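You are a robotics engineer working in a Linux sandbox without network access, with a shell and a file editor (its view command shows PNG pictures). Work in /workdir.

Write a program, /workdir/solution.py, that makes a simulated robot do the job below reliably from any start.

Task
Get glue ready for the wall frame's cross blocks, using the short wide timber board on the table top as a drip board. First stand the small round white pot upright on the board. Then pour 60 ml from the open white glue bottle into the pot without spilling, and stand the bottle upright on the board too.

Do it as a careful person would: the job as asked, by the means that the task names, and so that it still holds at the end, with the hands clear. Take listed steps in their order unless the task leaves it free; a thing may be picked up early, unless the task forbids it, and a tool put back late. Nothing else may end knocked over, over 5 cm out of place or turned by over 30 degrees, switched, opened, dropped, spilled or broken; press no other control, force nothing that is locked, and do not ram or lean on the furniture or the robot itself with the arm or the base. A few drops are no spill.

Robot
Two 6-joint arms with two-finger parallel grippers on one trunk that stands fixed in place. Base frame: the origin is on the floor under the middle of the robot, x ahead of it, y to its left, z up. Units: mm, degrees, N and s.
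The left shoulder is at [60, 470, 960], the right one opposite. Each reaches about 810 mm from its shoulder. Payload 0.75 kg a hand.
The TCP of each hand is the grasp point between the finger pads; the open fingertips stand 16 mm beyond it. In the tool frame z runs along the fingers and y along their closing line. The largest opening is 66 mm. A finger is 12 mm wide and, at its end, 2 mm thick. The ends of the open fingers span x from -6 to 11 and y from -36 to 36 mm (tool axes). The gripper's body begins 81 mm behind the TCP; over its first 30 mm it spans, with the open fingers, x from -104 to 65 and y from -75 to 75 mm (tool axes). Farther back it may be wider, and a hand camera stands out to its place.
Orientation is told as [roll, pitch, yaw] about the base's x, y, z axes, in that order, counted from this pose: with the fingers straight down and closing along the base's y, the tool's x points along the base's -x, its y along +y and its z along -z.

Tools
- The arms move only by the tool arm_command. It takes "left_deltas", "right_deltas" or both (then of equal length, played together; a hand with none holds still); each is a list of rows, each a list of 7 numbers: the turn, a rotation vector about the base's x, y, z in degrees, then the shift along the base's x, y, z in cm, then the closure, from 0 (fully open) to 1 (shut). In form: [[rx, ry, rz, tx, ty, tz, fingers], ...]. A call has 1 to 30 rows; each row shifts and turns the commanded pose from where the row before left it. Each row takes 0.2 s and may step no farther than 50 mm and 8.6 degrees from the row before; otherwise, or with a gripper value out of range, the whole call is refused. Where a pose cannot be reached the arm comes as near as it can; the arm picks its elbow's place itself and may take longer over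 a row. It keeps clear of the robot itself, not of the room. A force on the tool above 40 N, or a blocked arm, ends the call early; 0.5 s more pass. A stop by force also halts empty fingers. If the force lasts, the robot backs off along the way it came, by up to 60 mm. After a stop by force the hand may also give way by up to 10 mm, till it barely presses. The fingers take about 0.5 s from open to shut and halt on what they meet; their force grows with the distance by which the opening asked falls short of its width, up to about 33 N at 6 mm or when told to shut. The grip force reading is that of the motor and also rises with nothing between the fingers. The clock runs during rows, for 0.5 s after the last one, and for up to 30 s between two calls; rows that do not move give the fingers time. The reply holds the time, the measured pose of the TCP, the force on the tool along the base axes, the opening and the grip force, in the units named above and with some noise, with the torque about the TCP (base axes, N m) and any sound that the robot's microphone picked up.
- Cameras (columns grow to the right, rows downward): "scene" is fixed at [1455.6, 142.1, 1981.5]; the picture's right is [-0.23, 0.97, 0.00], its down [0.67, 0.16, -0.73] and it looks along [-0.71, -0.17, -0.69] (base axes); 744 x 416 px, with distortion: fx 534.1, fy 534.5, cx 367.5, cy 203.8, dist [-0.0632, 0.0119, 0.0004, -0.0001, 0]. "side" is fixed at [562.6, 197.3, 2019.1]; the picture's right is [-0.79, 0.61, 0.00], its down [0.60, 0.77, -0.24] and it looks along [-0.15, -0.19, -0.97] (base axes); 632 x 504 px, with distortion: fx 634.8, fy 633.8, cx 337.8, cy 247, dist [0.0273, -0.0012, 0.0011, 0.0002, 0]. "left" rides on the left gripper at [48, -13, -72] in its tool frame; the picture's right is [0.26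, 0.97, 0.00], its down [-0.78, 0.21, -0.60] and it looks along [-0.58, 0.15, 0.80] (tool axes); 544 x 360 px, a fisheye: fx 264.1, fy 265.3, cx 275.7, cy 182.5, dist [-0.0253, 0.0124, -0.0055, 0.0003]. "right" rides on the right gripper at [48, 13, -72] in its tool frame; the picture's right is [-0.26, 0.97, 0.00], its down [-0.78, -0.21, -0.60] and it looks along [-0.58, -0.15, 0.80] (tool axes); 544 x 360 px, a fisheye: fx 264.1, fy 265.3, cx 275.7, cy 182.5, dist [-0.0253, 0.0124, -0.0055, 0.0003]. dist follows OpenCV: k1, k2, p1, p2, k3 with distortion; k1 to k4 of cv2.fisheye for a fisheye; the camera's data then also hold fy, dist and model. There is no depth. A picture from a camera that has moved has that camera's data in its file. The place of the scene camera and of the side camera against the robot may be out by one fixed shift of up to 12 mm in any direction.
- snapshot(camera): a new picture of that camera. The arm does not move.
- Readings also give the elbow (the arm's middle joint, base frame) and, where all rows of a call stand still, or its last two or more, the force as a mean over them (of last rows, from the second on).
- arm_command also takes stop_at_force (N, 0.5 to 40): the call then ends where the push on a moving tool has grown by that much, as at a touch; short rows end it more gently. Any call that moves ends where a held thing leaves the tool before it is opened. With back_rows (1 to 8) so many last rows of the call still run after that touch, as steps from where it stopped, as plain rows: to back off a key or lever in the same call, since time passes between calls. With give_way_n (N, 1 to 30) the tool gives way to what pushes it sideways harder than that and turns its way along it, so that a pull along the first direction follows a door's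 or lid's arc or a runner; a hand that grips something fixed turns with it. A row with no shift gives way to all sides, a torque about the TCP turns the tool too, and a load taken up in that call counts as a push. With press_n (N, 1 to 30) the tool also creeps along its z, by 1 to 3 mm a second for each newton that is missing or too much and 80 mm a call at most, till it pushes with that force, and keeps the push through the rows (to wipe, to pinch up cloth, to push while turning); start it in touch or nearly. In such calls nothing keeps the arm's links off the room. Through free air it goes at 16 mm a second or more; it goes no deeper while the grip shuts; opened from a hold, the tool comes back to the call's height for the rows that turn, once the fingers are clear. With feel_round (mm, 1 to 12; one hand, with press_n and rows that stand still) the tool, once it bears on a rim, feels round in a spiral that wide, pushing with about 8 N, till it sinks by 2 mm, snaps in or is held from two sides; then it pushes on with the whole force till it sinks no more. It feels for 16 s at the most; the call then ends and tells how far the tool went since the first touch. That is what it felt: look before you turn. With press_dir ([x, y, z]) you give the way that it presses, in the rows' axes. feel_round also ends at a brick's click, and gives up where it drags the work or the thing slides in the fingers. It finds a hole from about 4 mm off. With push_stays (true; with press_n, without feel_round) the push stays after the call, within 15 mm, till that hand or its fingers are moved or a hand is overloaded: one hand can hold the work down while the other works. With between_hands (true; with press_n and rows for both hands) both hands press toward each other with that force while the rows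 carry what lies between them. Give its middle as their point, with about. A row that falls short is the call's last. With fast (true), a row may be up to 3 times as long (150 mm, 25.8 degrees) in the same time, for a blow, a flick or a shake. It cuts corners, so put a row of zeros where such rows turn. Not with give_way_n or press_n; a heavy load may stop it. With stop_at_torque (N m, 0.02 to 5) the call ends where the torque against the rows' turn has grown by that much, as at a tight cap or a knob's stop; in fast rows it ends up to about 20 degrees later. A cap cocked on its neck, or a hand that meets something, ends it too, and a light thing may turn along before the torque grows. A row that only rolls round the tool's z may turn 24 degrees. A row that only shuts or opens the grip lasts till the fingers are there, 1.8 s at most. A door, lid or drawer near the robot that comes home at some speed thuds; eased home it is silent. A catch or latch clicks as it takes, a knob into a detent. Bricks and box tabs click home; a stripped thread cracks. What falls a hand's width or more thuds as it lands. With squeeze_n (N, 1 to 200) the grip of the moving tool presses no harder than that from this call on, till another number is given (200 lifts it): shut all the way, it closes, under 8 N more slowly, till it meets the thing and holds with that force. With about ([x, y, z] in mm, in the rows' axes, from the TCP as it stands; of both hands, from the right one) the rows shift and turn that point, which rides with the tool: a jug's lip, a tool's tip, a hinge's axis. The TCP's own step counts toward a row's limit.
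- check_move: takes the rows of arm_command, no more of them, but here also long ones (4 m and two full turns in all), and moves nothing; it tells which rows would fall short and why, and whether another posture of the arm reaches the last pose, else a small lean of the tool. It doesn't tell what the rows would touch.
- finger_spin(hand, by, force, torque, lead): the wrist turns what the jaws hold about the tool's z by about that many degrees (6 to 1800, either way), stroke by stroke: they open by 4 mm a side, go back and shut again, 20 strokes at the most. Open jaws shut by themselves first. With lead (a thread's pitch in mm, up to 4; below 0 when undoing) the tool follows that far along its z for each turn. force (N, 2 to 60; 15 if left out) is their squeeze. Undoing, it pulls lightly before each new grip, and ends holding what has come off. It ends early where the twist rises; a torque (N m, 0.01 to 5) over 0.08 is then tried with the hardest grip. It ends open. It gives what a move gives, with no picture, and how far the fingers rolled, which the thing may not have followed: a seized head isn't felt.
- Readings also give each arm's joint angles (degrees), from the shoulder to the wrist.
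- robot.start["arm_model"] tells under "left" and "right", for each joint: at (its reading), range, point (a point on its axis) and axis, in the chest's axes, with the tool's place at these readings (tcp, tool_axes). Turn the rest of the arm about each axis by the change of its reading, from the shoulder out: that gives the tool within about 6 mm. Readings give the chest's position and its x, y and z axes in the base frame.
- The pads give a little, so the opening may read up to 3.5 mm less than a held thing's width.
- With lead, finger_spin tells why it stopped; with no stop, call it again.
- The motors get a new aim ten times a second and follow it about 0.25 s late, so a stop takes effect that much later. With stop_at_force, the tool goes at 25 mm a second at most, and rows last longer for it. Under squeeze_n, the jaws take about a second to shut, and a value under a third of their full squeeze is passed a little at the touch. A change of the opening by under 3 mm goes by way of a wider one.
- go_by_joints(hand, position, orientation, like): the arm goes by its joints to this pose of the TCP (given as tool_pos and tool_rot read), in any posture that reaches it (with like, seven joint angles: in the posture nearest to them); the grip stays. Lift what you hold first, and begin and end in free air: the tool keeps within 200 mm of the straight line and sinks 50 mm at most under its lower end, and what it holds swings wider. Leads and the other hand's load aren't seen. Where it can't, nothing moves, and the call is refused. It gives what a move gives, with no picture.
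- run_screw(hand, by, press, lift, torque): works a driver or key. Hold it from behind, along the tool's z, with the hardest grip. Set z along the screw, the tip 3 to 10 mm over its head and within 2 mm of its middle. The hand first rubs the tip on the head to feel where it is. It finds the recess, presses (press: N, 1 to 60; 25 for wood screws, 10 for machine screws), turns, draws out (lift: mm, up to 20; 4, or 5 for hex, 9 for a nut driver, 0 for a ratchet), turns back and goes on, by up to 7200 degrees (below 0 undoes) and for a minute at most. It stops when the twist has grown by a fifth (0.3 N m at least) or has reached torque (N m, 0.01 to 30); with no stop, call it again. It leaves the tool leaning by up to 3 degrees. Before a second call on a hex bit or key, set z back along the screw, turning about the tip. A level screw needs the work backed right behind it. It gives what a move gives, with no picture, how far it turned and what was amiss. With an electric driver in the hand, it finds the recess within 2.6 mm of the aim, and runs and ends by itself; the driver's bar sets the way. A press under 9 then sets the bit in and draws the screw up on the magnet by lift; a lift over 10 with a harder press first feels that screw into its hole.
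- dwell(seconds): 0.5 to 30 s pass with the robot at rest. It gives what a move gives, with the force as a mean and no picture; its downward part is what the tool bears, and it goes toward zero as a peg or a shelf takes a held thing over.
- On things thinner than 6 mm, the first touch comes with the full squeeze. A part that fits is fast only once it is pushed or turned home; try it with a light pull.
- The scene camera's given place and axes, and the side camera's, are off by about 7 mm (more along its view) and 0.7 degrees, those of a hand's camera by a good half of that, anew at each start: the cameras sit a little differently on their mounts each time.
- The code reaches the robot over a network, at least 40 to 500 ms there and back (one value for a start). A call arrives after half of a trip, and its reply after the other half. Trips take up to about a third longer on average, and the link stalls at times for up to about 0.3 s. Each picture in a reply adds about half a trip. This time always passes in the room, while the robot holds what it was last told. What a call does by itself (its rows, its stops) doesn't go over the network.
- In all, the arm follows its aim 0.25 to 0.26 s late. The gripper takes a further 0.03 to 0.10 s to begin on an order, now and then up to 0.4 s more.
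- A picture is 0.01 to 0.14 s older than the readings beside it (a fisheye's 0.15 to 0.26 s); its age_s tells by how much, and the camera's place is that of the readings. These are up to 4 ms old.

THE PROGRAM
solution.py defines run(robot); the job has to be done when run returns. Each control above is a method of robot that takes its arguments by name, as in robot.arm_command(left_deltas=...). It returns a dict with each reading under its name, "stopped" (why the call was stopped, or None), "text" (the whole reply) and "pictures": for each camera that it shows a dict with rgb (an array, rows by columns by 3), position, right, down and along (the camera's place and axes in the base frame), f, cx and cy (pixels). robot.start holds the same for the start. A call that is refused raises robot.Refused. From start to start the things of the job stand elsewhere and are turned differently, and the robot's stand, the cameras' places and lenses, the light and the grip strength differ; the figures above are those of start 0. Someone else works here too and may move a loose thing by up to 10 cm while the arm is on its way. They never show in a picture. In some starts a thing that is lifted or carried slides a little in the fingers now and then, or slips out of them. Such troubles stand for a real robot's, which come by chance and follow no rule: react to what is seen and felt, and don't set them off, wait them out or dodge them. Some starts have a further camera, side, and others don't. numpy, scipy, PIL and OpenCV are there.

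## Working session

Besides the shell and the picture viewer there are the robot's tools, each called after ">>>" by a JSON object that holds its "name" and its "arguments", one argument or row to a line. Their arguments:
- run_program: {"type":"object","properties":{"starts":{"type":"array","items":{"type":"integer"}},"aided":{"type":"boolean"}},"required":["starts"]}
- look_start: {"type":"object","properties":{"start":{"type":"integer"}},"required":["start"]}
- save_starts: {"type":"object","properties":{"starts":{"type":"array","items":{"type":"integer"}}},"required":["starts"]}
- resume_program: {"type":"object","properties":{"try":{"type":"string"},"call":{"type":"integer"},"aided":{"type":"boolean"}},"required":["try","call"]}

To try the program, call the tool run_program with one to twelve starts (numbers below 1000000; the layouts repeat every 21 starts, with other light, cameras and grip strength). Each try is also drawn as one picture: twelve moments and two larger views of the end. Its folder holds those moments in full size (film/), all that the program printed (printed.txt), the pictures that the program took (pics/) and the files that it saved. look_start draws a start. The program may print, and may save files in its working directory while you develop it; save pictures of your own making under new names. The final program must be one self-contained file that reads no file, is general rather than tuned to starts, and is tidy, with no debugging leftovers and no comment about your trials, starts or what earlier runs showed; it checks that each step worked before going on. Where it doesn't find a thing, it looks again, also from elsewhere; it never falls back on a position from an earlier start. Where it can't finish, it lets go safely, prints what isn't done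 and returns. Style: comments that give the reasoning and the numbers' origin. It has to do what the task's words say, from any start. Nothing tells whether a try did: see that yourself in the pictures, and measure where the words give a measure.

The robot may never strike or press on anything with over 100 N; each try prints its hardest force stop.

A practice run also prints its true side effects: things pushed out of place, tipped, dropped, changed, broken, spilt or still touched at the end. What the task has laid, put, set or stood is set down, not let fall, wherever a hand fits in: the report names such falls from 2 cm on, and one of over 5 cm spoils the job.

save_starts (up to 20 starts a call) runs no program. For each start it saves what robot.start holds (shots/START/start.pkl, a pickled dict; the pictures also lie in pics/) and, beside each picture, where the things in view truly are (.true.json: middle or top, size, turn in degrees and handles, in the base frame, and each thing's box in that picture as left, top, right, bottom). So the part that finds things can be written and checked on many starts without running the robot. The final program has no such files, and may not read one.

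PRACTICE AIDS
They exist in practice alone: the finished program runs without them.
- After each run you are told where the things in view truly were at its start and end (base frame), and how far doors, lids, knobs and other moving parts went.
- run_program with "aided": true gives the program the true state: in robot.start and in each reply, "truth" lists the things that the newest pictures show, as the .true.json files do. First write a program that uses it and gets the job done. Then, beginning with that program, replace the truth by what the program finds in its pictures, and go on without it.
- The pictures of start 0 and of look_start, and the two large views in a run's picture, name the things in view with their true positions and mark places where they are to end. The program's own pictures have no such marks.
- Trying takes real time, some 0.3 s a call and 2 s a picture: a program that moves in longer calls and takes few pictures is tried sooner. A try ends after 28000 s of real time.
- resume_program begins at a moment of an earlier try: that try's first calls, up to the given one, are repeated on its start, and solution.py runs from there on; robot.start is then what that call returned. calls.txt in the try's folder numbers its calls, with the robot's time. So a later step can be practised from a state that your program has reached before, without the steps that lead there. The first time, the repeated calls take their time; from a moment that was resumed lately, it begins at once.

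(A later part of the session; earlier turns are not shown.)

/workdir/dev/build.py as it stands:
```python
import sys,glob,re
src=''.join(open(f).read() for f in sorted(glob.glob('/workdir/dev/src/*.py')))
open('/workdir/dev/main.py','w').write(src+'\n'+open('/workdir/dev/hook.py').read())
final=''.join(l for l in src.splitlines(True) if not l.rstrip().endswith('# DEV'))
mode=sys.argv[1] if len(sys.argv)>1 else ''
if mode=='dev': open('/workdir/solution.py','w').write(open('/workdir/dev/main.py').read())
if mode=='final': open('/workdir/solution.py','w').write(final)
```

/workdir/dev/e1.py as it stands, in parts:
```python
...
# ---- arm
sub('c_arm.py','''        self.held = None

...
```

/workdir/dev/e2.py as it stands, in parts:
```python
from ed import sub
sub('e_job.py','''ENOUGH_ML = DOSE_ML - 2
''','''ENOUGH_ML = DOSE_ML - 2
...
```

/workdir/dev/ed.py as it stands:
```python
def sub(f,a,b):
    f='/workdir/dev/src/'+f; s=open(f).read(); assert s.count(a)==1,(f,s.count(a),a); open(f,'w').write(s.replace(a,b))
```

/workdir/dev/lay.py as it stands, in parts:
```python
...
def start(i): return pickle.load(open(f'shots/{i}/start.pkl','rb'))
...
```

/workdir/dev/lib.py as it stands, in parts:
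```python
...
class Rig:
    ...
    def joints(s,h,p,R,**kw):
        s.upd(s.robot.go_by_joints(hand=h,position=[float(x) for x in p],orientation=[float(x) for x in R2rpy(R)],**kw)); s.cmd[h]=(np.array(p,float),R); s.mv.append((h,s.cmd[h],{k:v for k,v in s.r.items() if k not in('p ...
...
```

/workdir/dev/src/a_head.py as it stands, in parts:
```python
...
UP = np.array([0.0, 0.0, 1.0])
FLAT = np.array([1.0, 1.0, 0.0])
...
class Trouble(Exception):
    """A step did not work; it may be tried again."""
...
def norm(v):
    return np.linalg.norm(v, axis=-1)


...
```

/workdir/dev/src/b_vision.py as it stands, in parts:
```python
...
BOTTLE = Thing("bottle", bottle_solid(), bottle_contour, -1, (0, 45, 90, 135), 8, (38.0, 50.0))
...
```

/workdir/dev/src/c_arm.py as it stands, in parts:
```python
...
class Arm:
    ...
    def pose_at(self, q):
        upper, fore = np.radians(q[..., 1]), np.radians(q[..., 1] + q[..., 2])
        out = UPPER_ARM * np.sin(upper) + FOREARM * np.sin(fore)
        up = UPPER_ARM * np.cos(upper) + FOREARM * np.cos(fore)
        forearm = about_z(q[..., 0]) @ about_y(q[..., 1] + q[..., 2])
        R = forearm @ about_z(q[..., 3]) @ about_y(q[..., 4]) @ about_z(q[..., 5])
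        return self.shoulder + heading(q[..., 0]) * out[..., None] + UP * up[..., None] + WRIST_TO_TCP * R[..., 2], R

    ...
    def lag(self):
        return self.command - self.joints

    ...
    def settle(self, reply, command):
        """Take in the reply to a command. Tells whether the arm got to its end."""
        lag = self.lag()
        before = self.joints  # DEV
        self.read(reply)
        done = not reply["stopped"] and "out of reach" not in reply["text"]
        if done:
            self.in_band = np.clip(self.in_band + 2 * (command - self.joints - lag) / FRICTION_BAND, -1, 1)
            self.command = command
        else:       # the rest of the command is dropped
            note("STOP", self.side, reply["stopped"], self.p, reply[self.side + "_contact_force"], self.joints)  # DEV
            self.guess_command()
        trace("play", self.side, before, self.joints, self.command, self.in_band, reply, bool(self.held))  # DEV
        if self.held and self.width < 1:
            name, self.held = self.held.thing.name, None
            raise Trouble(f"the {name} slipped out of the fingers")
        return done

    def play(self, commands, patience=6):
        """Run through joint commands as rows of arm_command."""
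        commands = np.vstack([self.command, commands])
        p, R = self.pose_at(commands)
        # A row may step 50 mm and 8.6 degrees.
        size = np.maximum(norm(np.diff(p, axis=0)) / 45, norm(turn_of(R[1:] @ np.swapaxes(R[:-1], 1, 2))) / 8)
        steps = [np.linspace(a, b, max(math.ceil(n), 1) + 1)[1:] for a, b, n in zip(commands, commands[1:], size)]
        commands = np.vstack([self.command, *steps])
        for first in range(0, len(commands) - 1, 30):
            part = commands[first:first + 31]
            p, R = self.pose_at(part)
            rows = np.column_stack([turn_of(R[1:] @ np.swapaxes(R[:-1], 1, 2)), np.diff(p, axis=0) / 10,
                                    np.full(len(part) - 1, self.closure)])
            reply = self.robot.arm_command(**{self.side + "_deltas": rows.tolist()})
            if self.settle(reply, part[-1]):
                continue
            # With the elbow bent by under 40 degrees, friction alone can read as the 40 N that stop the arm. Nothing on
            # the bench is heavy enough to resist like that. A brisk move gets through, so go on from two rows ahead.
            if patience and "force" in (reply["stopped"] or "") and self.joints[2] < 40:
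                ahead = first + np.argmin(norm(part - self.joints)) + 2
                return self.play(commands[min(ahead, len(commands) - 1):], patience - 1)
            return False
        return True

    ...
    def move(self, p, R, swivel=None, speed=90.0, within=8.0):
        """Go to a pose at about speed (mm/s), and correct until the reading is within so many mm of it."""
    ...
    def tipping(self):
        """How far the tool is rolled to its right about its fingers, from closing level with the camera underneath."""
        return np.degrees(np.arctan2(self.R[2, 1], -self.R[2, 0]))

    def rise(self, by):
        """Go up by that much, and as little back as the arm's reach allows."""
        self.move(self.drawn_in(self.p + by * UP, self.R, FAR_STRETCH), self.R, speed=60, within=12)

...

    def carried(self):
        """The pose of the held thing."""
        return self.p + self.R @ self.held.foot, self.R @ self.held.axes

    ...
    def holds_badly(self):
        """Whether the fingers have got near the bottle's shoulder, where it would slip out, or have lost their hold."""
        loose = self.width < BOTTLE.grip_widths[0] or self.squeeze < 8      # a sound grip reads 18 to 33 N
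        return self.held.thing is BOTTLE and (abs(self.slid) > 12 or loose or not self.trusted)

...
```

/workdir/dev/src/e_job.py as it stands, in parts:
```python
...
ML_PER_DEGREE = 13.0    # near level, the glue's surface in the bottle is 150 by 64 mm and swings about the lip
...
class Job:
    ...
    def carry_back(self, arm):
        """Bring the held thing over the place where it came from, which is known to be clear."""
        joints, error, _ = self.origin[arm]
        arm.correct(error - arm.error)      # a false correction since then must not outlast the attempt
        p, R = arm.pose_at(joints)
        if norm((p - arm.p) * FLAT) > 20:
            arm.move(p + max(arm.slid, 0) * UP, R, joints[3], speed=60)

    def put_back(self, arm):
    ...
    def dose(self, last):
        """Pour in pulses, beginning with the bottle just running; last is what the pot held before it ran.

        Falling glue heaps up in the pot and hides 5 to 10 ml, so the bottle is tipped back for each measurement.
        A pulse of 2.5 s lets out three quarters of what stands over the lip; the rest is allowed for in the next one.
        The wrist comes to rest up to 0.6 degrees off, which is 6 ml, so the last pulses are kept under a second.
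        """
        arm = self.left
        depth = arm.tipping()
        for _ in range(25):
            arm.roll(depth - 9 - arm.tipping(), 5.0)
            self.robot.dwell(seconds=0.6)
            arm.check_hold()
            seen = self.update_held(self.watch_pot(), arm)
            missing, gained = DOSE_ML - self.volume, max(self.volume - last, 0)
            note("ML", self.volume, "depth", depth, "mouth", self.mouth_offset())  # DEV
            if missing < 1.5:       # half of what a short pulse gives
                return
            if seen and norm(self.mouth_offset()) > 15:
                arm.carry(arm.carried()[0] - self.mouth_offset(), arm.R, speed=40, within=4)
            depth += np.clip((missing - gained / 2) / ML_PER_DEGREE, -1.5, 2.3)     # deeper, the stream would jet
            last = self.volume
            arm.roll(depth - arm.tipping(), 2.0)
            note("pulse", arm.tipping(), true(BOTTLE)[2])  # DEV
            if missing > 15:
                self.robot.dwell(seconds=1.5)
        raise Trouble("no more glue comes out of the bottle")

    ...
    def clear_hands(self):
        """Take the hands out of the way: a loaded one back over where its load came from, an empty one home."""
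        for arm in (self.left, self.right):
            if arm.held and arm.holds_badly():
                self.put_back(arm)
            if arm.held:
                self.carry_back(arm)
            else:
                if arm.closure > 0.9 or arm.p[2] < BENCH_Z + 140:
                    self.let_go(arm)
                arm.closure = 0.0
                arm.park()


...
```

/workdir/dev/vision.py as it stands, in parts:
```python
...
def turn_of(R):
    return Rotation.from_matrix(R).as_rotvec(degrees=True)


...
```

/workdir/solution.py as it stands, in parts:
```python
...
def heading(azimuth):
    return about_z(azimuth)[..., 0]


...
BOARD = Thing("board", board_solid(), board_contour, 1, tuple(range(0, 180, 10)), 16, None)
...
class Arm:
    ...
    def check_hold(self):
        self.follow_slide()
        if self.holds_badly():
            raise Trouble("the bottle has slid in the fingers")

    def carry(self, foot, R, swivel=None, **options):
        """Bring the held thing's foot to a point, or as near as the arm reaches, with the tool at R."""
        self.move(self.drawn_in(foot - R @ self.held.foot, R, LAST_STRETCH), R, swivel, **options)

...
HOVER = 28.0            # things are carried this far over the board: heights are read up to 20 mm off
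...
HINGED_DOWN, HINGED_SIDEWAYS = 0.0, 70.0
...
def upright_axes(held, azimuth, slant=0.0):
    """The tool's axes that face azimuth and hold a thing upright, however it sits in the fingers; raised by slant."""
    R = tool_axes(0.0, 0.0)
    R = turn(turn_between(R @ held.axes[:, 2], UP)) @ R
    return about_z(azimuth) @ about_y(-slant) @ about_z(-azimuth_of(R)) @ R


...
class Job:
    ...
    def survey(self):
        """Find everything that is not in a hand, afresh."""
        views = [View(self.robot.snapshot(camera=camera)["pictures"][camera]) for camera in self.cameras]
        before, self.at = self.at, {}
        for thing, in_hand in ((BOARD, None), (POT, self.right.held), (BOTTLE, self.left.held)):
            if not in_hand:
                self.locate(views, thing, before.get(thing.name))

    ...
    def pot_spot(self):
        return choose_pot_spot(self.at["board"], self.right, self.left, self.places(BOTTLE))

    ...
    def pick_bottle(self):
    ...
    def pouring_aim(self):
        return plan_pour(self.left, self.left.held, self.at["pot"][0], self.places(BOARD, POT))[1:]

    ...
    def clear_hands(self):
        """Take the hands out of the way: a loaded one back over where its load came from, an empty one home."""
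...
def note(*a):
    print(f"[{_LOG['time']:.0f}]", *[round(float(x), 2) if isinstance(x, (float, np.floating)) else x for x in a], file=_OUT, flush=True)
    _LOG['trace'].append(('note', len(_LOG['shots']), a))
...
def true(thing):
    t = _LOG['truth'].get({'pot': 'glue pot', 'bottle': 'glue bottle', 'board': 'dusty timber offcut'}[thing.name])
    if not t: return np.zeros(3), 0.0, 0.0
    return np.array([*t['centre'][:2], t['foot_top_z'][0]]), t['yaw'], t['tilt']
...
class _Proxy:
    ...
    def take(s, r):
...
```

```bash
cd /workdir/dev; python3 - <<'EOF'
from ed import sub
sub('c_arm.py','''        lag = self.lag()
        before = self.joints  # DEV
''','''        lag, width = self.lag(), self.width
        before = self.joints  # DEV
''')
sub('c_arm.py','''            raise Trouble(f"the {name} slipped out of the fingers")
        return done
''','''            raise Trouble(f"the {name} slipped out of the fingers")
        if self.holds(BOTTLE) and self.width < width - 3:       # the fingers have passed its shoulder
            raise Trouble("the bottle has slid in the fingers")
        return done
''')
sub('c_arm.py','''        for first in range(0, len(commands) - 1, 30):
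            part = commands[first:first + 31]
            p, R = self.pose_at(part)
            rows = np.column_stack([turn_of(R[1:] @ np.swapaxes(R[:-1], 1, 2)), np.diff(p, axis=0) / 10,
                                    np.full(len(part) - 1, self.closure)])
            reply = self.robot.arm_command(**{self.side + "_deltas": rows.tolist()})
            if self.settle(reply, part[-1]):
                continue
''','''        while len(commands) > 1:
            p, R = self.pose_at(commands[:31])
            rows = np.column_stack([turn_of(R[1:] @ np.swapaxes(R[:-1], 1, 2)), np.diff(p, axis=0) / 10,
                                    np.full(len(p) - 1, self.closure)])
            # A bottle that slips drops on its foot and is dragged on until the reply tells of it. Trailing by 20 mm
            # and more, it shoves nothing as far as 50 mm in a call of 70.
            if self.holds(BOTTLE):
                rows = rows[np.cumsum(norm(np.diff(p * FLAT, axis=0))) < 70]
            part = commands[:len(rows) + 1]
            reply = self.robot.arm_command(**{self.side + "_deltas": rows.tolist()})
            if self.settle(reply, part[-1]):
                commands = commands[len(rows):]
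                continue
''')
sub('c_arm.py','''                ahead = first + np.argmin(norm(part - self.joints)) + 2
''','''                ahead = np.argmin(norm(part - self.joints)) + 2
''')
sub('c_arm.py','''    def carried(self):
''','''    def holds(self, thing):
        return self.held is not None and self.held.thing is thing

    def carried(self):
''')
sub('c_arm.py','''        return self.held.thing is BOTTLE and (abs(self.slid) > 12 or loose or not self.trusted)''','''        return self.holds(BOTTLE) and (abs(self.slid) > 12 or loose or not self.trusted)''')
sub('e_job.py','''            if arm.held and arm.holds_badly():''','''            if arm.holds_badly():''')
sub('e_job.py','''            arm.move(p + max(arm.slid, 0) * UP, R, joints[3], speed=60)
''','''            p[2] += max(arm.slid, 0)
            if arm.width < arm.held.thing.grip_widths[0]:       # it has dropped on its foot, and may do so again
                arm.rise(15)
                p[2] = arm.p[2]
            arm.move(p, R, joints[3], speed=60)
''')
sub('e_job.py','''        depth = arm.tipping()
        for _ in range(25):''','''        depth, dry = arm.tipping(), 0
        for _ in range(25):''')
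sub('e_job.py','''            depth += np.clip((missing - gained / 2) / ML_PER_DEGREE, -1.5, 2.3)     # deeper, the stream would jet
''','''            dry = min(dry + 1, 3) if gained < 1 else 0      # then the bottle has turned back in the fingers
            depth += np.clip((missing - gained / 2) / ML_PER_DEGREE + 0.2 * dry, -1.5, 2.3)     # deeper, it would jet
''')
EOF
python3 build.py dev; sed -n '/def settle/,/def hop/p' src/c_arm.py
```

```text
    def settle(self, reply, command):
        """Take in the reply to a command. Tells whether the arm got to its end."""
        lag, width = self.lag(), self.width
        before = self.joints  # DEV
        self.read(reply)
        done = not reply["stopped"] and "out of reach" not in reply["text"]
        if done:
            self.in_band = np.clip(self.in_band + 2 * (command - self.joints - lag) / FRICTION_BAND, -1, 1)
            self.command = command
        else:       # the rest of the command is dropped
            note("STOP", self.side, reply["stopped"], self.p, reply[self.side + "_contact_force"], self.joints)  # DEV
            self.guess_command()
        trace("play", self.side, before, self.joints, self.command, self.in_band, reply, bool(self.held))  # DEV
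        if self.held and self.width < 1:
            name, self.held = self.held.thing.name, None
            raise Trouble(f"the {name} slipped out of the fingers")
        if self.holds(BOTTLE) and self.width < width - 3:       # the fingers have passed its shoulder
            raise Trouble("the bottle has slid in the fingers")
        return done

    def play(self, commands, patience=6):
        """Run through joint commands as rows of arm_command."""
        commands = np.vstack([self.command, commands])
        p, R = self.pose_at(commands)
        # A row may step 50 mm and 8.6 degrees.
        size = np.maximum(norm(np.diff(p, axis=0)) / 45, norm(turn_of(R[1:] @ np.swapaxes(R[:-1], 1, 2))) / 8)
        steps = [np.linspace(a, b, max(math.ceil(n), 1) + 1)[1:] for a, b, n in zip(commands, commands[1:], size)]
        commands = np.vstack([self.command, *steps])
        while len(commands) > 1:
            p, R = self.pose_at(commands[:31])
            rows = np.column_stack([turn_of(R[1:] @ np.swapaxes(R[:-1], 1, 2)), np.diff(p, axis=0) / 10,
                                    np.full(len(p) - 1, self.closure)])
            # A bottle that slips drops on its foot and is dragged on until the reply tells of it. Trailing by 20 mm
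            # and more, it shoves nothing as far as 50 mm in a call of 70.
            if self.holds(BOTTLE):
                rows = rows[np.cumsum(norm(np.diff(p * FLAT, axis=0))) < 70]
            part = commands[:len(rows) + 1]
            reply = self.robot.arm_command(**{self.side + "_deltas": rows.tolist()})
            if self.settle(reply, part[-1]):
                commands = commands[len(rows):]
                continue
            # With the elbow bent by under 40 degrees, friction alone can read as the 40 N that stop the arm. Nothing on
            # the bench is heavy enough to resist like that. A brisk move gets through, so go on from two rows ahead.
            if patience and "force" in (reply["stopped"] or "") and self.joints[2] < 40:
                ahead = np.argmin(norm(part - self.joints)) + 2
                return self.play(commands[min(ahead, len(commands) - 1):], patience - 1)
            return False
        return True

    def hop(self, command):
```

>>> {"name": "run_program", "arguments": {
  "starts": [422,420],
  "aided": true
}}

```text
start 422: the program ran to its end; ended at 300 s after 165 calls; force stops 0; side effects: none; picture: runs/062_start422/film.png
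truly, at the start (base frame, mm): glue pot middle [588.0, -177.0, 923.0], turned -85.0 degrees; dusty timber offcut middle [527.0, 65.0, 919.0], turned 98.0 degrees; glue bottle middle [593.0, 402.0, 984.0], turned -72.0 degrees
truly, at the end (base frame, mm): glue pot middle [529.0, 22.0, 961.0], turned -98.0 degrees; dusty timber offcut middle [527.0, 65.0, 919.0], turned 98.0 degrees; glue bottle middle [518.0, 139.0, 1022.0], turned -17.0 degrees
truly, parts that move: clamp screw turns from 0 (shut) to 5400 (open) degrees: 0 at the start, 0 to 0 on the way, 0 at the end; clamp pad slides from 0 (shut) to 60 (open) mm: 0 at the start, 0 to 0 on the way, 0 at the end
Done: pot and bottle stand on the board, with 59 ml of glue in the pot.

start 420: the program ran to its end; ended at 310 s after 191 calls; force stops 0; side effects: none; picture: runs/062_start420/film.png
truly, at the start (base frame, mm): glue pot middle [571.0, -217.0, 923.0], turned -109.0 degrees; dusty timber offcut middle [592.0, 133.0, 919.0], turned 16.0 degrees; glue bottle middle [527.0, 301.0, 984.0], turned 109.0 degrees
truly, at the end (base frame, mm): glue pot middle [515.0, 95.0, 961.0], turned -44.0 degrees; dusty timber offcut middle [592.0, 133.0, 919.0], turned 16.0 degrees; glue bottle middle [627.0, 139.0, 1022.0], turned 167.0 degrees
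truly, parts that move: clamp screw turns from 0 (shut) to 5400 (open) degrees: 0 at the start, 0 to 0 on the way, 0 at the end; clamp pad slides from 0 (shut) to 60 (open) mm: 0 at the start, 0 to 0 on the way, 0 at the end
Done: pot and bottle stand on the board, with 59 ml of glue in the pot.
```

```bash
cd /workdir/dev; cat > harness_slip.py <<'EOF'

# ---- harness: mimic a slip in mid-carry by easing the fingers for one row
def _run(robot):
    job = Job(robot)
    rng = np.random.default_rng(int(abs(robot.start["right_tool_pos"][0]) * 10))
    count = [-1]
    def arm_command(**kw):
        rows = kw.get("left_deltas")
        if rows and count[0] >= 0 and len(rows) > 1:
            if count[0] == 0:
                rows[0][6] = 1 - 49 / 66
                note("HARNESS slip", len(rows), np.sum(rows, 0)[3:6] * 10)
            count[0] -= 1
        return robot.take(robot.r.arm_command(**kw))
    robot.arm_command = arm_command
    def state(tag):
        robot.snapshot(camera="scene")
        note("HARNESS", tag, "w", job.left.width, "p", job.left.p, "bottle", true(BOTTLE), "board", true(BOARD))
    for share in rng.permutation([0.25, 0.55, 0.8]):
        arm = job.left
        try:
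            job.survey()
            job.at["pot"] = job.pot_spot(), np.eye(3)
            job.pick_bottle()
            azimuth = job.pouring_aim()[0]
            beside = job.at["pot"][0] + 120 * heading(azimuth + 90) + (HOVER + 20) * UP, upright_axes(arm.held, azimuth)
            state("before")
            count[0] = int(share * norm((beside[0] - arm.p) * FLAT) / 60)
            arm.carry(*beside, HINGED_SIDEWAYS)
            arm.check_hold()
            note("no slip"); arm.trusted = False
        except Trouble as t:
            note("TROUBLE", str(t))
        count[0] = -1
        state("after")
        for _ in range(4):
            try:
                job.clear_hands(); break
            except Trouble as t:
                note("TROUBLE", str(t)); state("in recovery")
        state("end")
        if true(BOTTLE)[2] > 20: break
EOF
python3 build.py dev; cat harness_slip.py >> ../solution.py
```

```text
(no output)
```

>>> {"name": "run_program", "arguments": {
  "starts": [422,423,427,428,431,433],
  "aided": true
}}

```text
start 422: the program ran to its end; ended at 294 s after 143 calls; force stops 0; side effects: none; picture: runs/063_start422/film.png
truly, at the start (base frame, mm): glue pot middle [588.0, -177.0, 923.0], turned -85.0 degrees; dusty timber offcut middle [527.0, 65.0, 919.0], turned 98.0 degrees; glue bottle middle [593.0, 402.0, 984.0], turned -72.0 degrees
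truly, at the end (base frame, mm): glue pot middle [588.0, -177.0, 923.0], turned -85.0 degrees; dusty timber offcut middle [527.0, 65.0, 919.0], turned 98.0 degrees; glue bottle middle [604.0, 451.0, 984.0], turned -70.0 degrees

start 423: the program ran to its end; ended at 199 s after 109 calls; force stops 0; side effects: glue bottle tipped; spilled 71 ml or g; glue bottle was dropped, not set down; something was spilt; picture: runs/063_start423/film.png
truly, at the start (base frame, mm): glue pot middle [535.0, -322.0, 923.0], turned -22.0 degrees; dusty timber offcut middle [556.0, -82.0, 919.0], turned 1.0 degrees; glue bottle middle [591.0, 192.0, 984.0], turned -28.0 degrees
truly, at the end (base frame, mm): glue pot middle [535.0, -322.0, 923.0], turned -22.0 degrees; dusty timber offcut middle [556.0, -82.0, 919.0], turned 1.0 degrees; glue bottle middle [552.0, 207.0, 922.0], turned 36.0 degrees

start 427: the program ran to its end; ended at 237 s after 148 calls; force stops 0; side effects: none; picture: runs/063_start427/film.png
truly, at the start (base frame, mm): glue pot middle [510.0, -261.0, 923.0], turned 148.0 degrees; dusty timber offcut middle [568.0, -67.0, 919.0], turned -155.0 degrees; glue bottle middle [584.0, 279.0, 984.0], turned -62.0 degrees
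truly, at the end (base frame, mm): glue pot middle [510.0, -261.0, 923.0], turned 148.0 degrees; dusty timber offcut middle [568.0, -67.0, 919.0], turned -155.0 degrees; glue bottle middle [582.0, 277.0, 984.0], turned -54.0 degrees

start 428: the program ran to its end; ended at 264 s after 126 calls; force stops 0; side effects: none; picture: runs/063_start428/film.png
truly, at the start (base frame, mm): glue pot middle [624.0, -229.0, 923.0], turned -114.0 degrees; dusty timber offcut middle [540.0, -19.0, 919.0], turned -90.0 degrees; glue bottle middle [579.0, 229.0, 984.0], turned 81.0 degrees
truly, at the end (base frame, mm): glue pot middle [624.0, -229.0, 923.0], turned -114.0 degrees; dusty timber offcut middle [540.0, -19.0, 919.0], turned -90.0 degrees; glue bottle middle [586.0, 251.0, 984.0], turned 82.0 degrees

start 431: the program ran to its end; ended at 239 s after 136 calls; force stops 0; side effects: none; picture: runs/063_start431/film.png
truly, at the start (base frame, mm): glue pot middle [639.0, -244.0, 923.0], turned -89.0 degrees; dusty timber offcut middle [537.0, 76.0, 919.0], turned 89.0 degrees; glue bottle middle [521.0, 363.0, 984.0], turned -38.0 degrees
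truly, at the end (base frame, mm): glue pot middle [639.0, -244.0, 923.0], turned -89.0 degrees; dusty timber offcut middle [537.0, 76.0, 919.0], turned 89.0 degrees; glue bottle middle [534.0, 383.0, 984.0], turned -46.0 degrees

start 433: the program ran to its end; ended at 59 s after 32 calls; force stops 0; side effects: glue bottle tipped; spilled 11 ml or g; glue bottle was dropped, not set down; something was spilt; picture: runs/063_start433/film.png
truly, at the start (base frame, mm): glue pot middle [503.0, -254.0, 923.0], turned 56.0 degrees; dusty timber offcut middle [584.0, -85.0, 919.0], turned -169.0 degrees; glue bottle middle [662.0, 256.0, 984.0], turned 147.0 degrees
truly, at the end (base frame, mm): glue pot middle [503.0, -254.0, 923.0], turned 56.0 degrees; dusty timber offcut middle [584.0, -86.0, 919.0], turned -169.0 degrees; glue bottle middle [505.0, 32.0, 935.0], turned 153.0 degrees
```

```bash
cd /workdir/runs; for d in 063_*; do echo "== $d"; grep -E "HARNESS|TROUBLE|no slip|STOP|miss|TEXT|touch" $d/notes.txt | sed 's/array//g' | cut -c1-170; done
```

```text
== 063_start422
[48] HARNESS before w 41.5 p [ 585.7  405.4 1052.4] bottle (([595., 404., 960.]), -71.0, 1) board (([527.,  65., 900.]), 98.0, 0)
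[53] HARNESS slip 4 [ -4.1 -59.1  10.3]
[55] TEXT ['heard: thud']
[55] TROUBLE the bottle has slid in the fingers
[55] HARNESS after w 12.4 p [ 563.6  229.3 1075.7] bottle (([562., 237., 903.]), -35.0, 4) board (([527.,  65., 900.]), 98.0, 0)
[73] touch at 47.8 6.33 [ 0.1 -1.   0.3  0.4 -0.2  0.1]
[96] HARNESS end w 66.0 p [ 277.9  466.5 1170.9] bottle (([601., 432., 900.]), -77.0, 0) board (([527.,  65., 900.]), 98.0, 0)
[143] HARNESS before w 40.8 p [ 593.1  433.7 1048.5] bottle (([603., 434., 959.]), -76.0, 2) board (([527.,  65., 900.]), 98.0, 0)
[153] HARNESS slip 6 [-10.8 -59.    4.2]
[155] TROUBLE the bottle has slid in the fingers
[155] HARNESS after w 25.5 p [ 542.3  142.9 1077.8] bottle (([548., 134., 938.]), -9.0, 1) board (([527.,  65., 900.]), 98.0, 0)
[179] TROUBLE the bottle has slid in the fingers
[179] HARNESS in recovery w 22.2 p [ 594.4  432.6 1052.5] bottle (([602., 440., 900.]), -73.0, 0) board (([527.,  65., 900.]), 98.0, 0)
[184] touch at 66.5 7.72 [ 0.2 -1.8  0.5 -0.1  0.3  0.7]
[202] HARNESS end w 65.9 p [ 273.4  466.1 1168.7] bottle (([602., 439., 900.]), -73.0, 0) board (([527.,  65., 900.]), 98.0, 0)
[251] HARNESS before w 41.8 p [ 594.9  440.5 1056.5] bottle (([604., 441., 962.]), -73.0, 2) board (([527.,  65., 900.]), 98.0, 0)
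[255] HARNESS slip 4 [ -9.3 -63.2   5.3]
[257] TROUBLE the bottle has slid in the fingers
[257] HARNESS after w 15.7 p [ 577.1  306.8 1071. ] bottle (([580., 306., 903.]), -41.0, 2) board (([527.,  65., 900.]), 98.0, 0)
[275] touch at 45.1 8.1 [-0.2 -0.4 -0.2  0.4 -0.3 -0.2]
[293] HARNESS end w 66.2 p [ 279.1  463.2 1171.7] bottle (([604., 451., 900.]), -70.0, 0) board (([527.,  65., 900.]), 98.0, 0)
== 063_start423
[43] HARNESS before w 40.6 p [ 604.3  186.6 1044.8] bottle (([589., 186., 956.]), -29.0, 1) board (([556., -82., 900.]), 1.0, 0)
[46] HARNESS slip 6 [  3.9 -64.6  14.4]
[48] TROUBLE the bottle has slid in the fingers
[48] HARNESS after w 9.9 p [ 611.5   70.8 1069.2] bottle (([573.,  73., 903.]), -22.0, 4) board (([556., -82., 900.]), 1.0, 0)
[63] touch at 55.6 9.24 [-0.1 -0.2 -0.  -2.4 -0.5  2.2]
[79] HARNESS end w 66.0 p [ 311.2  480.7 1175.9] bottle (([589., 188., 900.]), -31.0, 0) board (([556., -82., 900.]), 1.0, 0)
[121] HARNESS before w 40.8 p [ 603.6  185.8 1045.8] bottle (([588., 185., 957.]), -31.0, 1) board (([556., -82., 900.]), 1.0, 0)
[121] HARNESS slip 2 [  5.5 -19.9 -18.5]
[122] TROUBLE the bottle has slid in the fingers
[122] HARNESS after w 20.5 p [ 605.8  169.1 1057.1] bottle (([586., 171., 900.]), -35.0, 1) board (([556., -82., 900.]), 1.0, 0)
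[125] touch at 66.9 7.16 [-0.4 -0.1 -1.2  2.1  0.2 -2.5]
[139] HARNESS end w 65.7 p [ 312.5  472.9 1175.2] bottle (([586., 171., 900.]), -35.0, 0) board (([556., -82., 900.]), 1.0, 0)
[182] HARNESS before w 40.9 p [ 600.   168.5 1048. ] bottle (([585., 168., 959.]), -36.0, 1) board (([556., -82., 900.]), 1.0, 0)
[185] HARNESS slip 5 [ 11.  -64.1  14.1]
[187] TEXT ['heard: thud']
[187] TROUBLE the bottle slipped out of the fingers
[187] HARNESS after w 0.0 p [ 623.3   38.8 1081.6] bottle (([552., 207., 894.]), 36.0, 90) board (([556., -82., 900.]), 1.0, 0)
[199] HARNESS end w 65.6 p [ 308.   477.1 1182.5] bottle (([552., 207., 894.]), 36.0, 90) board (([556., -82., 900.]), 1.0, 0)
== 063_start427
[42] HARNESS before w 41.8 p [ 589.4  262.2 1047.8] bottle (([585., 277., 959.]), -62.0, 1) board (([568., -67., 900.]), -155.0, 0)
[47] HARNESS slip 4 [-10.2 -61.    6.3]
[48] TEXT ['heard: thud']
[48] TROUBLE the bottle has slid in the fingers
[48] HARNESS after w 15.6 p [ 551.9   11.4 1081.3] bottle (([538.,  31., 899.]), -29.0, 3) board (([568., -67., 900.]), -155.0, 0)
[64] touch at 39.5 10.78 [-0.1 -0.6  0.3 -0.7  0.4  0.2]
[81] HARNESS end w 65.9 p [ 315.8  467.2 1175.2] bottle (([586., 280., 900.]), -60.0, 0) board (([568., -67., 900.]), -155.0, 0)
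[121] HARNESS before w 42.0 p [ 589.1  264.2 1052.4] bottle (([585., 278., 962.]), -61.0, 0) board (([568., -67., 900.]), -155.0, 0)
[123] HARNESS slip 3 [ -2.8 -59.5  -6.1]
[124] TROUBLE the bottle has slid in the fingers
[124] HARNESS after w 16.2 p [ 572.   153.4 1068.6] bottle (([564., 172., 901.]), -42.0, 1) board (([568., -67., 900.]), -155.0, 0)
[138] touch at 42.0 9.27 [-0.  -0.4  0.  -0.9 -0.4  0.1]
[152] HARNESS end w 65.9 p [ 317.4  467.9 1178.2] bottle (([581., 279., 900.]), -55.0, 0) board (([568., -67., 900.]), -155.0, 0)
[190] HARNESS before w 41.8 p [ 584.4  263.5 1044.2] bottle (([579., 276., 958.]), -55.0, 1) board (([568., -67., 900.]), -155.0, 0)
[197] no slip
[197] HARNESS after w 41.8 p [ 549.     2.  1074.1] bottle (([539.,  14., 978.]), -27.0, 3) board (([568., -67., 900.]), -155.0, 0)
[218] touch at 7.2 9.24 [-0.1 -0.1 -0.4 -0.7 -0.2  0.3]
[236] HARNESS end w 65.6 p [ 314.4  468.6 1179.4] bottle (([582., 277., 900.]), -54.0, 0) board (([568., -67., 900.]), -155.0, 0)
== 063_start428
[50] HARNESS before w 41.5 p [ 577.6  231.8 1049.1] bottle (([580., 231., 962.]), 82.0, 1) board (([540., -19., 900.]), -90.0, 0)
[50] HARNESS slip 9 [ -2.6 -61.8   5.7]
[54] TROUBLE the bottle has slid in the fingers
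[54] HARNESS after w 12.9 p [ 576.3  170.4 1061.2] bottle (([564., 187., 900.]), 106.0, 2) board (([540., -19., 900.]), -90.0, 0)
[69] touch at 48.8 10.23 [-0.1 -0.3 -0.1 -1.2  0.1  0.2]
[90] HARNESS end w 65.6 p [ 292.6  473.8 1173.9] bottle (([582., 247., 900.]), 77.0, 0) board (([540., -19., 900.]), -90.0, 0)
[139] HARNESS before w 42.6 p [ 576.6  249.7 1051.3] bottle (([579., 248., 964.]), 76.0, 1) board (([540., -19., 900.]), -90.0, 0)
[143] HARNESS slip 5 [  1.  -49.4  10.8]
[145] TROUBLE the bottle has slid in the fingers
[145] HARNESS after w 8.0 p [ 574.2  134.1 1069.3] bottle (([552., 152., 901.]), 119.0, 10) board (([540., -19., 900.]), -90.0, 0)
[161] touch at 45.1 10.91 [-0.1 -1.2 -0.3 -0.3 -0.  -0.1]
[179] HARNESS end w 66.1 p [ 294.6  475.3 1174.4] bottle (([579., 254., 900.]), 74.0, 0) board (([540., -19., 900.]), -90.0, 0)
[227] TROUBLE the bottle has slid in the fingers
[227] HARNESS after w 43.0 p [ 580.8  254.4 1057.7] bottle (([583., 251., 933.]), 81.0, 1) board (([540., -19., 900.]), -90.0, 0)
[241] touch at 33.2 8.34 [ 0.1 -0.6  0.8 -0.5  0.2  0.6]
[263] HARNESS end w 65.7 p [ 297.1  472.4 1174.9] bottle (([586., 251., 900.]), 82.0, 0) board (([540., -19., 900.]), -90.0, 0)
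== 063_start431
[48] TROUBLE the bottle has slid in the fingers
[48] HARNESS after w 40.8 p [ 546.8  365.2 1052.3] bottle (([528., 371., 938.]), -39.0, 2) board (([537.,  76., 900.]), 89.0, 0)
[57] touch at 29.5 6.23 [ 0.1 -0.3 -0.1 -0.5  0.1  0.1]
[77] HARNESS end w 65.9 p [ 302.9  445.5 1163.4] bottle (([528., 368., 900.]), -41.0, 0) board (([537.,  76., 900.]), 89.0, 0)
[122] HARNESS before w 42.0 p [ 552.4  371.3 1047.7] bottle (([536., 376., 957.]), -38.0, 2) board (([537.,  76., 900.]), 89.0, 0)
[128] HARNESS slip 2 [  1.2 -20.9   1.9]
[129] TROUBLE the bottle has slid in the fingers
[129] HARNESS after w 22.4 p [ 572.1  122.3 1076.6] bottle (([557., 137., 937.]), -14.0, 10) board (([537.,  76., 900.]), 89.0, 0)
[131] TROUBLE the bottle has slid in the fingers
[131] HARNESS in recovery w 15.1 p [ 572.8  120.2 1086.5] bottle (([561., 132., 936.]), -10.0, 6) board (([537.,  76., 900.]), 89.0, 0)
[149] touch at 36.3 8.01 [-0.1 -0.3 -0.1 -0.2  0.2 -0.2]
[163] HARNESS end w 66.0 p [ 302.9  446.  1164.4] bottle (([529., 378., 900.]), -43.0, 0) board (([537.,  76., 900.]), 89.0, 0)
[210] TROUBLE the bottle has slid in the fingers
[210] HARNESS after w 40.6 p [ 551.7  381.6 1049.7] bottle (([537., 387., 936.]), -44.0, 1) board (([537.,  76., 900.]), 89.0, 0)
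[220] touch at 28.3 8.22 [ 0.1 -0.  -0.2 -0.3 -0.8 -0.2]
[238] HARNESS end w 65.7 p [ 301.1  447.6 1164. ] bottle (([534., 383., 900.]), -46.0, 0) board (([537.,  76., 900.]), 89.0, 0)
== 063_start433
[39] HARNESS before w 40.5 p [ 660.6  256.  1043.3] bottle (([663., 255., 956.]), 148.0, 1) board (([584., -85., 900.]), -169.0, 0)
[43] HARNESS slip 4 [-27.3 -54.7   7.2]
[44] TROUBLE the bottle slipped out of the fingers
[44] HARNESS after w 0.3 p [ 550.2   29.3 1079.1] bottle (([506.,  31., 895.]), 153.0, 80) board (([584., -86., 900.]), -169.0, 0)
[59] HARNESS end w 65.6 p [ 292.  472. 1173.] bottle (([505.,  32., 895.]), 153.0, 80) board (([584., -86., 900.]), -169.0, 0)
```

```bash
cd /workdir/dev; cp -r src src_bak13; python3 build.py final; cp ../solution.py final_v3.py; grep -n "DEV\|note(\|trace(\|judge(\|true(" ../solution.py; awk 'length>120' ../solution.py; python3 -m py_compile ../solution.py; wc ../solution.py; rm -rf ../__pycache__
```

```text
 1505 10756 79426 ../solution.py
```

>>> {"name": "run_program", "arguments": {
  "starts": [500,501,502,503,504,505,506,507,508,509,510,511]
}}

```text
start 500: the program ran to its end; ended at 219 s after 162 calls; force stops 0; side effects: none; picture: runs/064_start500/film.png
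truly, at the start (base frame, mm): glue pot middle [651.0, -305.0, 923.0], turned 30.0 degrees; dusty timber offcut middle [561.0, -66.0, 919.0], turned 175.0 degrees; glue bottle middle [589.0, 314.0, 984.0], turned -172.0 degrees
truly, at the end (base frame, mm): glue pot middle [582.0, -59.0, 961.0], turned 37.0 degrees; dusty timber offcut middle [561.0, -66.0, 919.0], turned 175.0 degrees; glue bottle middle [473.0, -71.0, 1022.0], turned 148.0 degrees
truly, parts that move: clamp screw turns from 0 (shut) to 5400 (open) degrees: 0 at the start, 0 to 0 on the way, 0 at the end; clamp pad slides from 0 (shut) to 60 (open) mm: 0 at the start, 0 to 0 on the way, 0 at the end
Done: pot and bottle stand on the board, with 59 ml of glue in the pot.

start 501: the program ran to its end; ended at 287 s after 162 calls; force stops 0; side effects: none; picture: runs/064_start501/film.png
truly, at the start (base frame, mm): glue pot middle [519.0, -379.0, 923.0], turned -30.0 degrees; dusty timber offcut middle [519.0, -163.0, 919.0], turned 91.0 degrees; glue bottle middle [593.0, 222.0, 984.0], turned 107.0 degrees
truly, at the end (base frame, mm): glue pot middle [506.0, -149.0, 961.0], turned -9.0 degrees; dusty timber offcut middle [519.0, -163.0, 919.0], turned 91.0 degrees; glue bottle middle [544.0, -73.0, 1022.0], turned 146.0 degrees
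truly, parts that move: clamp screw turns from 0 (shut) to 5400 (open) degrees: 0 at the start, 0 to 0 on the way, 0 at the end; clamp pad slides from 0 (shut) to 60 (open) mm: 0 at the start, 0 to 0 on the way, 0 at the end
Done: pot and bottle stand on the board, with 61 ml of glue in the pot.

start 502: the program ran to its end; ended at 253 s after 171 calls; force stops 0; side effects: none; picture: runs/064_start502/film.png
truly, at the start (base frame, mm): glue pot middle [618.0, -230.0, 923.0], turned -2.0 degrees; dusty timber offcut middle [590.0, 118.0, 919.0], turned -90.0 degrees; glue bottle middle [648.0, 389.0, 984.0], turned -30.0 degrees
truly, at the end (base frame, mm): glue pot middle [574.0, 40.0, 961.0], turned -5.0 degrees; dusty timber offcut middle [590.0, 118.0, 919.0], turned -90.0 degrees; glue bottle middle [588.0, 153.0, 1022.0], turned -8.0 degrees
truly, parts that move: clamp screw turns from 0 (shut) to 5400 (open) degrees: 0 at the start, 0 to 0 on the way, 0 at the end; clamp pad slides from 0 (shut) to 60 (open) mm: 0 at the start, 0 to 0 on the way, 0 at the end
Done: pot and bottle stand on the board, with 61 ml of glue in the pot.

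start 503: the program ran to its end; ended at 246 s after 163 calls; force stops 0; side effects: none; picture: runs/064_start503/film.png
truly, at the start (base frame, mm): glue pot middle [586.0, -166.0, 923.0], turned 166.0 degrees; dusty timber offcut middle [624.0, 96.0, 919.0], turned -162.0 degrees; glue bottle middle [616.0, 274.0, 984.0], turned 138.0 degrees
truly, at the end (base frame, mm): glue pot middle [548.0, 51.0, 961.0], turned -161.0 degrees; dusty timber offcut middle [624.0, 96.0, 919.0], turned -162.0 degrees; glue bottle middle [654.0, 111.0, 1022.0], turned 163.0 degrees
truly, parts that move: clamp screw turns from 0 (shut) to 5400 (open) degrees: 0 at the start, 0 to 0 on the way, 0 at the end; clamp pad slides from 0 (shut) to 60 (open) mm: 0 at the start, 0 to 0 on the way, 0 at the end
Done: pot and bottle stand on the board, with 61 ml of glue in the pot.

start 504: the program ran to its end; ended at 427 s after 208 calls; force stops 0; side effects: none; picture: runs/064_start504/film.png
truly, at the start (base frame, mm): glue pot middle [571.0, -217.0, 923.0], turned -109.0 degrees; dusty timber offcut middle [592.0, 133.0, 919.0], turned 16.0 degrees; glue bottle middle [527.0, 301.0, 984.0], turned 109.0 degrees
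truly, at the end (base frame, mm): glue pot middle [508.0, 92.0, 961.0], turned -102.0 degrees; dusty timber offcut middle [592.0, 133.0, 919.0], turned 16.0 degrees; glue bottle middle [653.0, 141.0, 1022.0], turned 170.0 degrees
truly, parts that move: clamp screw turns from 0 (shut) to 5400 (open) degrees: 0 at the start, 0 to 0 on the way, 0 at the end; clamp pad slides from 0 (shut) to 60 (open) mm: 0 at the start, 0 to 0 on the way, 0 at the end
Trouble: the pot is not where it was.
Done: pot and bottle stand on the board, with 61 ml of glue in the pot.

start 505: the program ran to its end; ended at 265 s after 169 calls; force stops 0; side effects: none; picture: runs/064_start505/film.png
truly, at the start (base frame, mm): glue pot middle [628.0, -324.0, 923.0], turned 37.0 degrees; dusty timber offcut middle [568.0, -49.0, 919.0], turned -20.0 degrees; glue bottle middle [527.0, 220.0, 984.0], turned -114.0 degrees
truly, at the end (base frame, mm): glue pot middle [581.0, -58.0, 961.0], turned 39.0 degrees; dusty timber offcut middle [568.0, -49.0, 919.0], turned -20.0 degrees; glue bottle middle [495.0, -18.0, 1022.0], turned -45.0 degrees
truly, parts that move: clamp screw turns from 0 (shut) to 5400 (open) degrees: 0 at the start, 0 to 0 on the way, 0 at the end; clamp pad slides from 0 (shut) to 60 (open) mm: 0 at the start, 0 to 0 on the way, 0 at the end
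Done: pot and bottle stand on the board, with 60 ml of glue in the pot.

start 506: the program ran to its end; ended at 272 s after 191 calls; force stops 0; side effects: none; picture: runs/064_start506/film.png
truly, at the start (base frame, mm): glue pot middle [588.0, -177.0, 923.0], turned -85.0 degrees; dusty timber offcut middle [527.0, 65.0, 919.0], turned 98.0 degrees; glue bottle middle [593.0, 402.0, 984.0], turned -72.0 degrees
truly, at the end (base frame, mm): glue pot middle [529.0, 19.0, 961.0], turned -76.0 degrees; dusty timber offcut middle [527.0, 65.0, 919.0], turned 98.0 degrees; glue bottle middle [520.0, 132.0, 1022.0], turned -16.0 degrees
truly, parts that move: clamp screw turns from 0 (shut) to 5400 (open) degrees: 0 at the start, 0 to 0 on the way, 0 at the end; clamp pad slides from 0 (shut) to 60 (open) mm: 0 at the start, 0 to 0 on the way, 0 at the end
Trouble: the pot is not where it was.
Done: pot and bottle stand on the board, with 59 ml of glue in the pot.

start 507: the program ran to its end; ended at 239 s after 177 calls; force stops 0; side effects: none; picture: runs/064_start507/film.png
truly, at the start (base frame, mm): glue pot middle [535.0, -322.0, 923.0], turned -22.0 degrees; dusty timber offcut middle [556.0, -82.0, 919.0], turned 1.0 degrees; glue bottle middle [591.0, 192.0, 984.0], turned -28.0 degrees
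truly, at the end (base frame, mm): glue pot middle [577.0, -69.0, 961.0], turned -19.0 degrees; dusty timber offcut middle [556.0, -82.0, 919.0], turned 1.0 degrees; glue bottle middle [473.0, -99.0, 1022.0], turned -35.0 degrees
truly, parts that move: clamp screw turns from 0 (shut) to 5400 (open) degrees: 0 at the start, 0 to 0 on the way, 0 at the end; clamp pad slides from 0 (shut) to 60 (open) mm: 0 at the start, 0 to 0 on the way, 0 at the end
Done: pot and bottle stand on the board, with 60 ml of glue in the pot.

start 508: the program ran to its end; ended at 370 s after 249 calls; force stops 0; side effects: none; picture: runs/064_start508/film.png
truly, at the start (base frame, mm): glue pot middle [595.0, -335.0, 923.0], turned -48.0 degrees; dusty timber offcut middle [595.0, 101.0, 919.0], turned -163.0 degrees; glue bottle middle [615.0, 271.0, 984.0], turned -170.0 degrees
truly, at the end (base frame, mm): glue pot middle [524.0, 69.0, 961.0], turned -46.0 degrees; dusty timber offcut middle [595.0, 101.0, 919.0], turned -163.0 degrees; glue bottle middle [633.0, 118.0, 1022.0], turned 172.0 degrees
truly, parts that move: clamp screw turns from 0 (shut) to 5400 (open) degrees: 0 at the start, 0 to 0 on the way, 0 at the end; clamp pad slides from 0 (shut) to 60 (open) mm: 0 at the start, 0 to 0 on the way, 0 at the end
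Trouble: the pot is not where it was.
Trouble: the bottle has slid in the fingers.
Done: pot and bottle stand on the board, with 59 ml of glue in the pot.

start 509: the program ran to its end; ended at 245 s after 169 calls; force stops 0; side effects: none; picture: runs/064_start509/film.png
truly, at the start (base frame, mm): glue pot middle [693.0, -114.0, 923.0], turned -175.0 degrees; dusty timber offcut middle [540.0, 72.0, 919.0], turned -90.0 degrees; glue bottle middle [571.0, 257.0, 984.0], turned -83.0 degrees
truly, at the end (base frame, mm): glue pot middle [539.0, 17.0, 961.0], turned -171.0 degrees; dusty timber offcut middle [540.0, 72.0, 919.0], turned -90.0 degrees; glue bottle middle [546.0, 131.0, 1022.0], turned -16.0 degrees
truly, parts that move: clamp screw turns from 0 (shut) to 5400 (open) degrees: 0 at the start, 0 to 0 on the way, 0 at the end
Done: pot and bottle stand on the board, with 59 ml of glue in the pot.

start 510: the program ran to its end; ended at 368 s after 235 calls; force stops 0; side effects: none; picture: runs/064_start510/film.png
truly, at the start (base frame, mm): glue pot middle [536.0, -396.0, 923.0], turned 151.0 degrees; dusty timber offcut middle [463.0, -222.0, 919.0], turned 3.0 degrees; glue bottle middle [523.0, 10.0, 984.0], turned 130.0 degrees; glue bottle cap middle [550.0, -100.0, 908.0], turned -90.0 degrees
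truly, at the end (base frame, mm): glue pot middle [383.0, -205.0, 961.0], turned 174.0 degrees; dusty timber offcut middle [463.0, -222.0, 919.0], turned 3.0 degrees; glue bottle middle [467.0, -205.0, 1022.0], turned 110.0 degrees
truly, parts that move: clamp screw turns from 0 (shut) to 5400 (open) degrees: 0 at the start, 0 to 0 on the way, 0 at the end; clamp pad slides from 0 (shut) to 60 (open) mm: 0 at the start, 0 to 0 on the way, 0 at the end
Trouble: the bottle has slid in the fingers.
Trouble: the bottle has slid in the fingers.
Done: pot and bottle stand on the board, with 60 ml of glue in the pot.

start 511: the program ran to its end; ended at 246 s after 176 calls; force stops 0; side effects: none; picture: runs/064_start511/film.png
truly, at the start (base frame, mm): glue pot middle [510.0, -261.0, 923.0], turned 148.0 degrees; dusty timber offcut middle [568.0, -67.0, 919.0], turned -155.0 degrees; glue bottle middle [584.0, 279.0, 984.0], turned -62.0 degrees
truly, at the end (base frame, mm): glue pot middle [511.0, -88.0, 961.0], turned 148.0 degrees; dusty timber offcut middle [568.0, -67.0, 919.0], turned -155.0 degrees; glue bottle middle [604.0, -40.0, 1022.0], turned -45.0 degrees
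truly, parts that move: clamp screw turns from 0 (shut) to 5400 (open) degrees: 0 at the start, 0 to 0 on the way, 0 at the end; clamp pad slides from 0 (shut) to 60 (open) mm: 0 at the start, 0 to 0 on the way, 0 at the end
Done: pot and bottle stand on the board, with 59 ml of glue in the pot.
```

```bash
cd /workdir/dev; cat vol.py; python3 vol.py 064_start500:582:-59 064_start501:506:-149 064_start502:574:40 064_start503:548:51 064_start504:508:92 064_start505:581:-58 064_start506:529:19 064_start507:577:-69 064_start508:524:69 064_start509:539:17 064_start510:383:-205 064_start511:511:-88
```

```text
from u import *
import os,re
def load(path):
    j=json.load(open(path[:-4]+'.json')); j['rgb']=cv2.imread(path)[:,:,::-1].copy(); return j
def height(ml):
    z=np.linspace(2,45,400); lo,hi=M.pot_inside(2.),M.pot_inside(z)
    return np.interp(ml,np.pi*(z-2)*(lo*lo+lo*hi+hi*hi)/3000,z)
def one(run,xy):
    foot=np.array([*xy,938.]); res=[]
    for path in sorted(glob.glob(f'../runs/{run}/pics/*_right.png'))[::-1][:9]:
        j=load(path); d=np.linalg.norm(np.array(j['position'])-foot)
        a=FakeArm(np.array(j['position'])+90*np.array(j['along'])); v=M.View(j,a)
        kind='close' if d<330 else 'far'
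        if any(r[0]==kind for r in res): continue
        f=M.track(v,M.POT,foot,np.eye(3),(25,25,15,5,5,1),spread=1.7)
        for _ in range(2):
            a.tilt=a.tilt@f.tilt; v.place_camera(); f=M.fit(v,M.POT,f.foot,np.eye(3),(25,25,25,4,4,1))
        a.tilt=a.tilt@f.tilt; v.place_camera()
        res.append((kind,v,f,M.glue_volume(v,f.foot),os.path.basename(path)))
        if kind=='close': break
    return res
if __name__=='__main__':
    ims=[]
    for a in sys.argv[1:]:
        run,x,y=a.split(':'); res=one(run,(float(x),float(y)))
        print(run,[(k,n,round(f.quality,2),round(ml,1)) for k,v,f,ml,n in res],flush=True)
        k,v,f,ml,n=res[-1]
        uv=v.project(f.foot+M.POT.solid); lo,hi=uv.min(0)-8,uv.max(0)+8; c=(lo+hi)/2; S=380; s=S/(hi-lo).max()
        A=np.array([[s,0,S/2-s*c[0]],[0,s,S/2-s*c[1]]]); im=cv2.warpAffine(v.lens['rgb'][:,:,::-1].copy(),A,(S,S),flags=cv2.INTER_CUBIC)
        for m,col in ((48,(255,0,0)),(60,(0,160,0)),(72,(0,0,255))):
            z=height(m); t=M.heading(M.bearing(f.foot-v.eye)+np.linspace(-70,70,11))
            for q in v.project(f.foot+t*M.pot_inside(z)+z*M.UP):
                q=A@[*q,1]; cv2.circle(im,(int(q[0]*16),int(q[1]*16)),22,col,-1,cv2.LINE_AA,4)
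        cv2.putText(im,run[4:],(3,14),0,0.5,(0,0,0),1,cv2.LINE_AA); ims.append(im)
    cv2.imwrite('v.png',mont(ims,4))
064_start500 [('far', '181_right.png', np.float64(0.42), np.float64(61.2)), ('close', '155_right.png', np.float64(0.53), np.float64(58.3))]
064_start501 [('far', '186_right.png', np.float64(0.43), np.float64(59.3)), ('close', '159_right.png', np.float64(0.54), np.float64(60.7))]
064_start502 [('far', '195_right.png', np.float64(0.53), np.float64(59.5)), ('close', '174_right.png', np.float64(0.58), np.float64(60.5))]
064_start503 [('far', '185_right.png', np.float64(0.5), np.float64(59.8)), ('close', '161_right.png', np.float64(0.55), np.float64(60.8))]
064_start504 [('far', '236_right.png', np.float64(0.48), np.float64(62.7)), ('close', '212_right.png', np.float64(0.49), np.float64(60.1))]
064_start505 [('far', '190_right.png', np.float64(0.4), np.float64(60.0)), ('close', '165_right.png', np.float64(0.48), np.float64(59.8))]
064_start506 [('far', '211_right.png', np.float64(0.47), np.float64(60.8)), ('close', '189_right.png', np.float64(0.53), np.float64(59.5))]
064_start507 [('far', '198_right.png', np.float64(0.38), np.float64(60.4)), ('close', '169_right.png', np.float64(0.5), np.float64(60.4))]
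064_start508 [('far', '276_right.png', np.float64(0.48), np.float64(60.6)), ('close', '250_right.png', np.float64(0.53), np.float64(59.2))]
064_start509 [('far', '188_right.png', np.float64(0.52), np.float64(59.9)), ('close', '166_right.png', np.float64(0.58), np.float64(59.4))]
064_start510 [('far', '261_right.png', np.float64(0.47), np.float64(61.0)), ('close', '236_right.png', np.float64(0.54), np.float64(60.4))]
064_start511 [('far', '200_right.png', np.float64(0.53), np.float64(60.2)), ('close', '173_right.png', np.float64(0.56), np.float64(59.2))]
```

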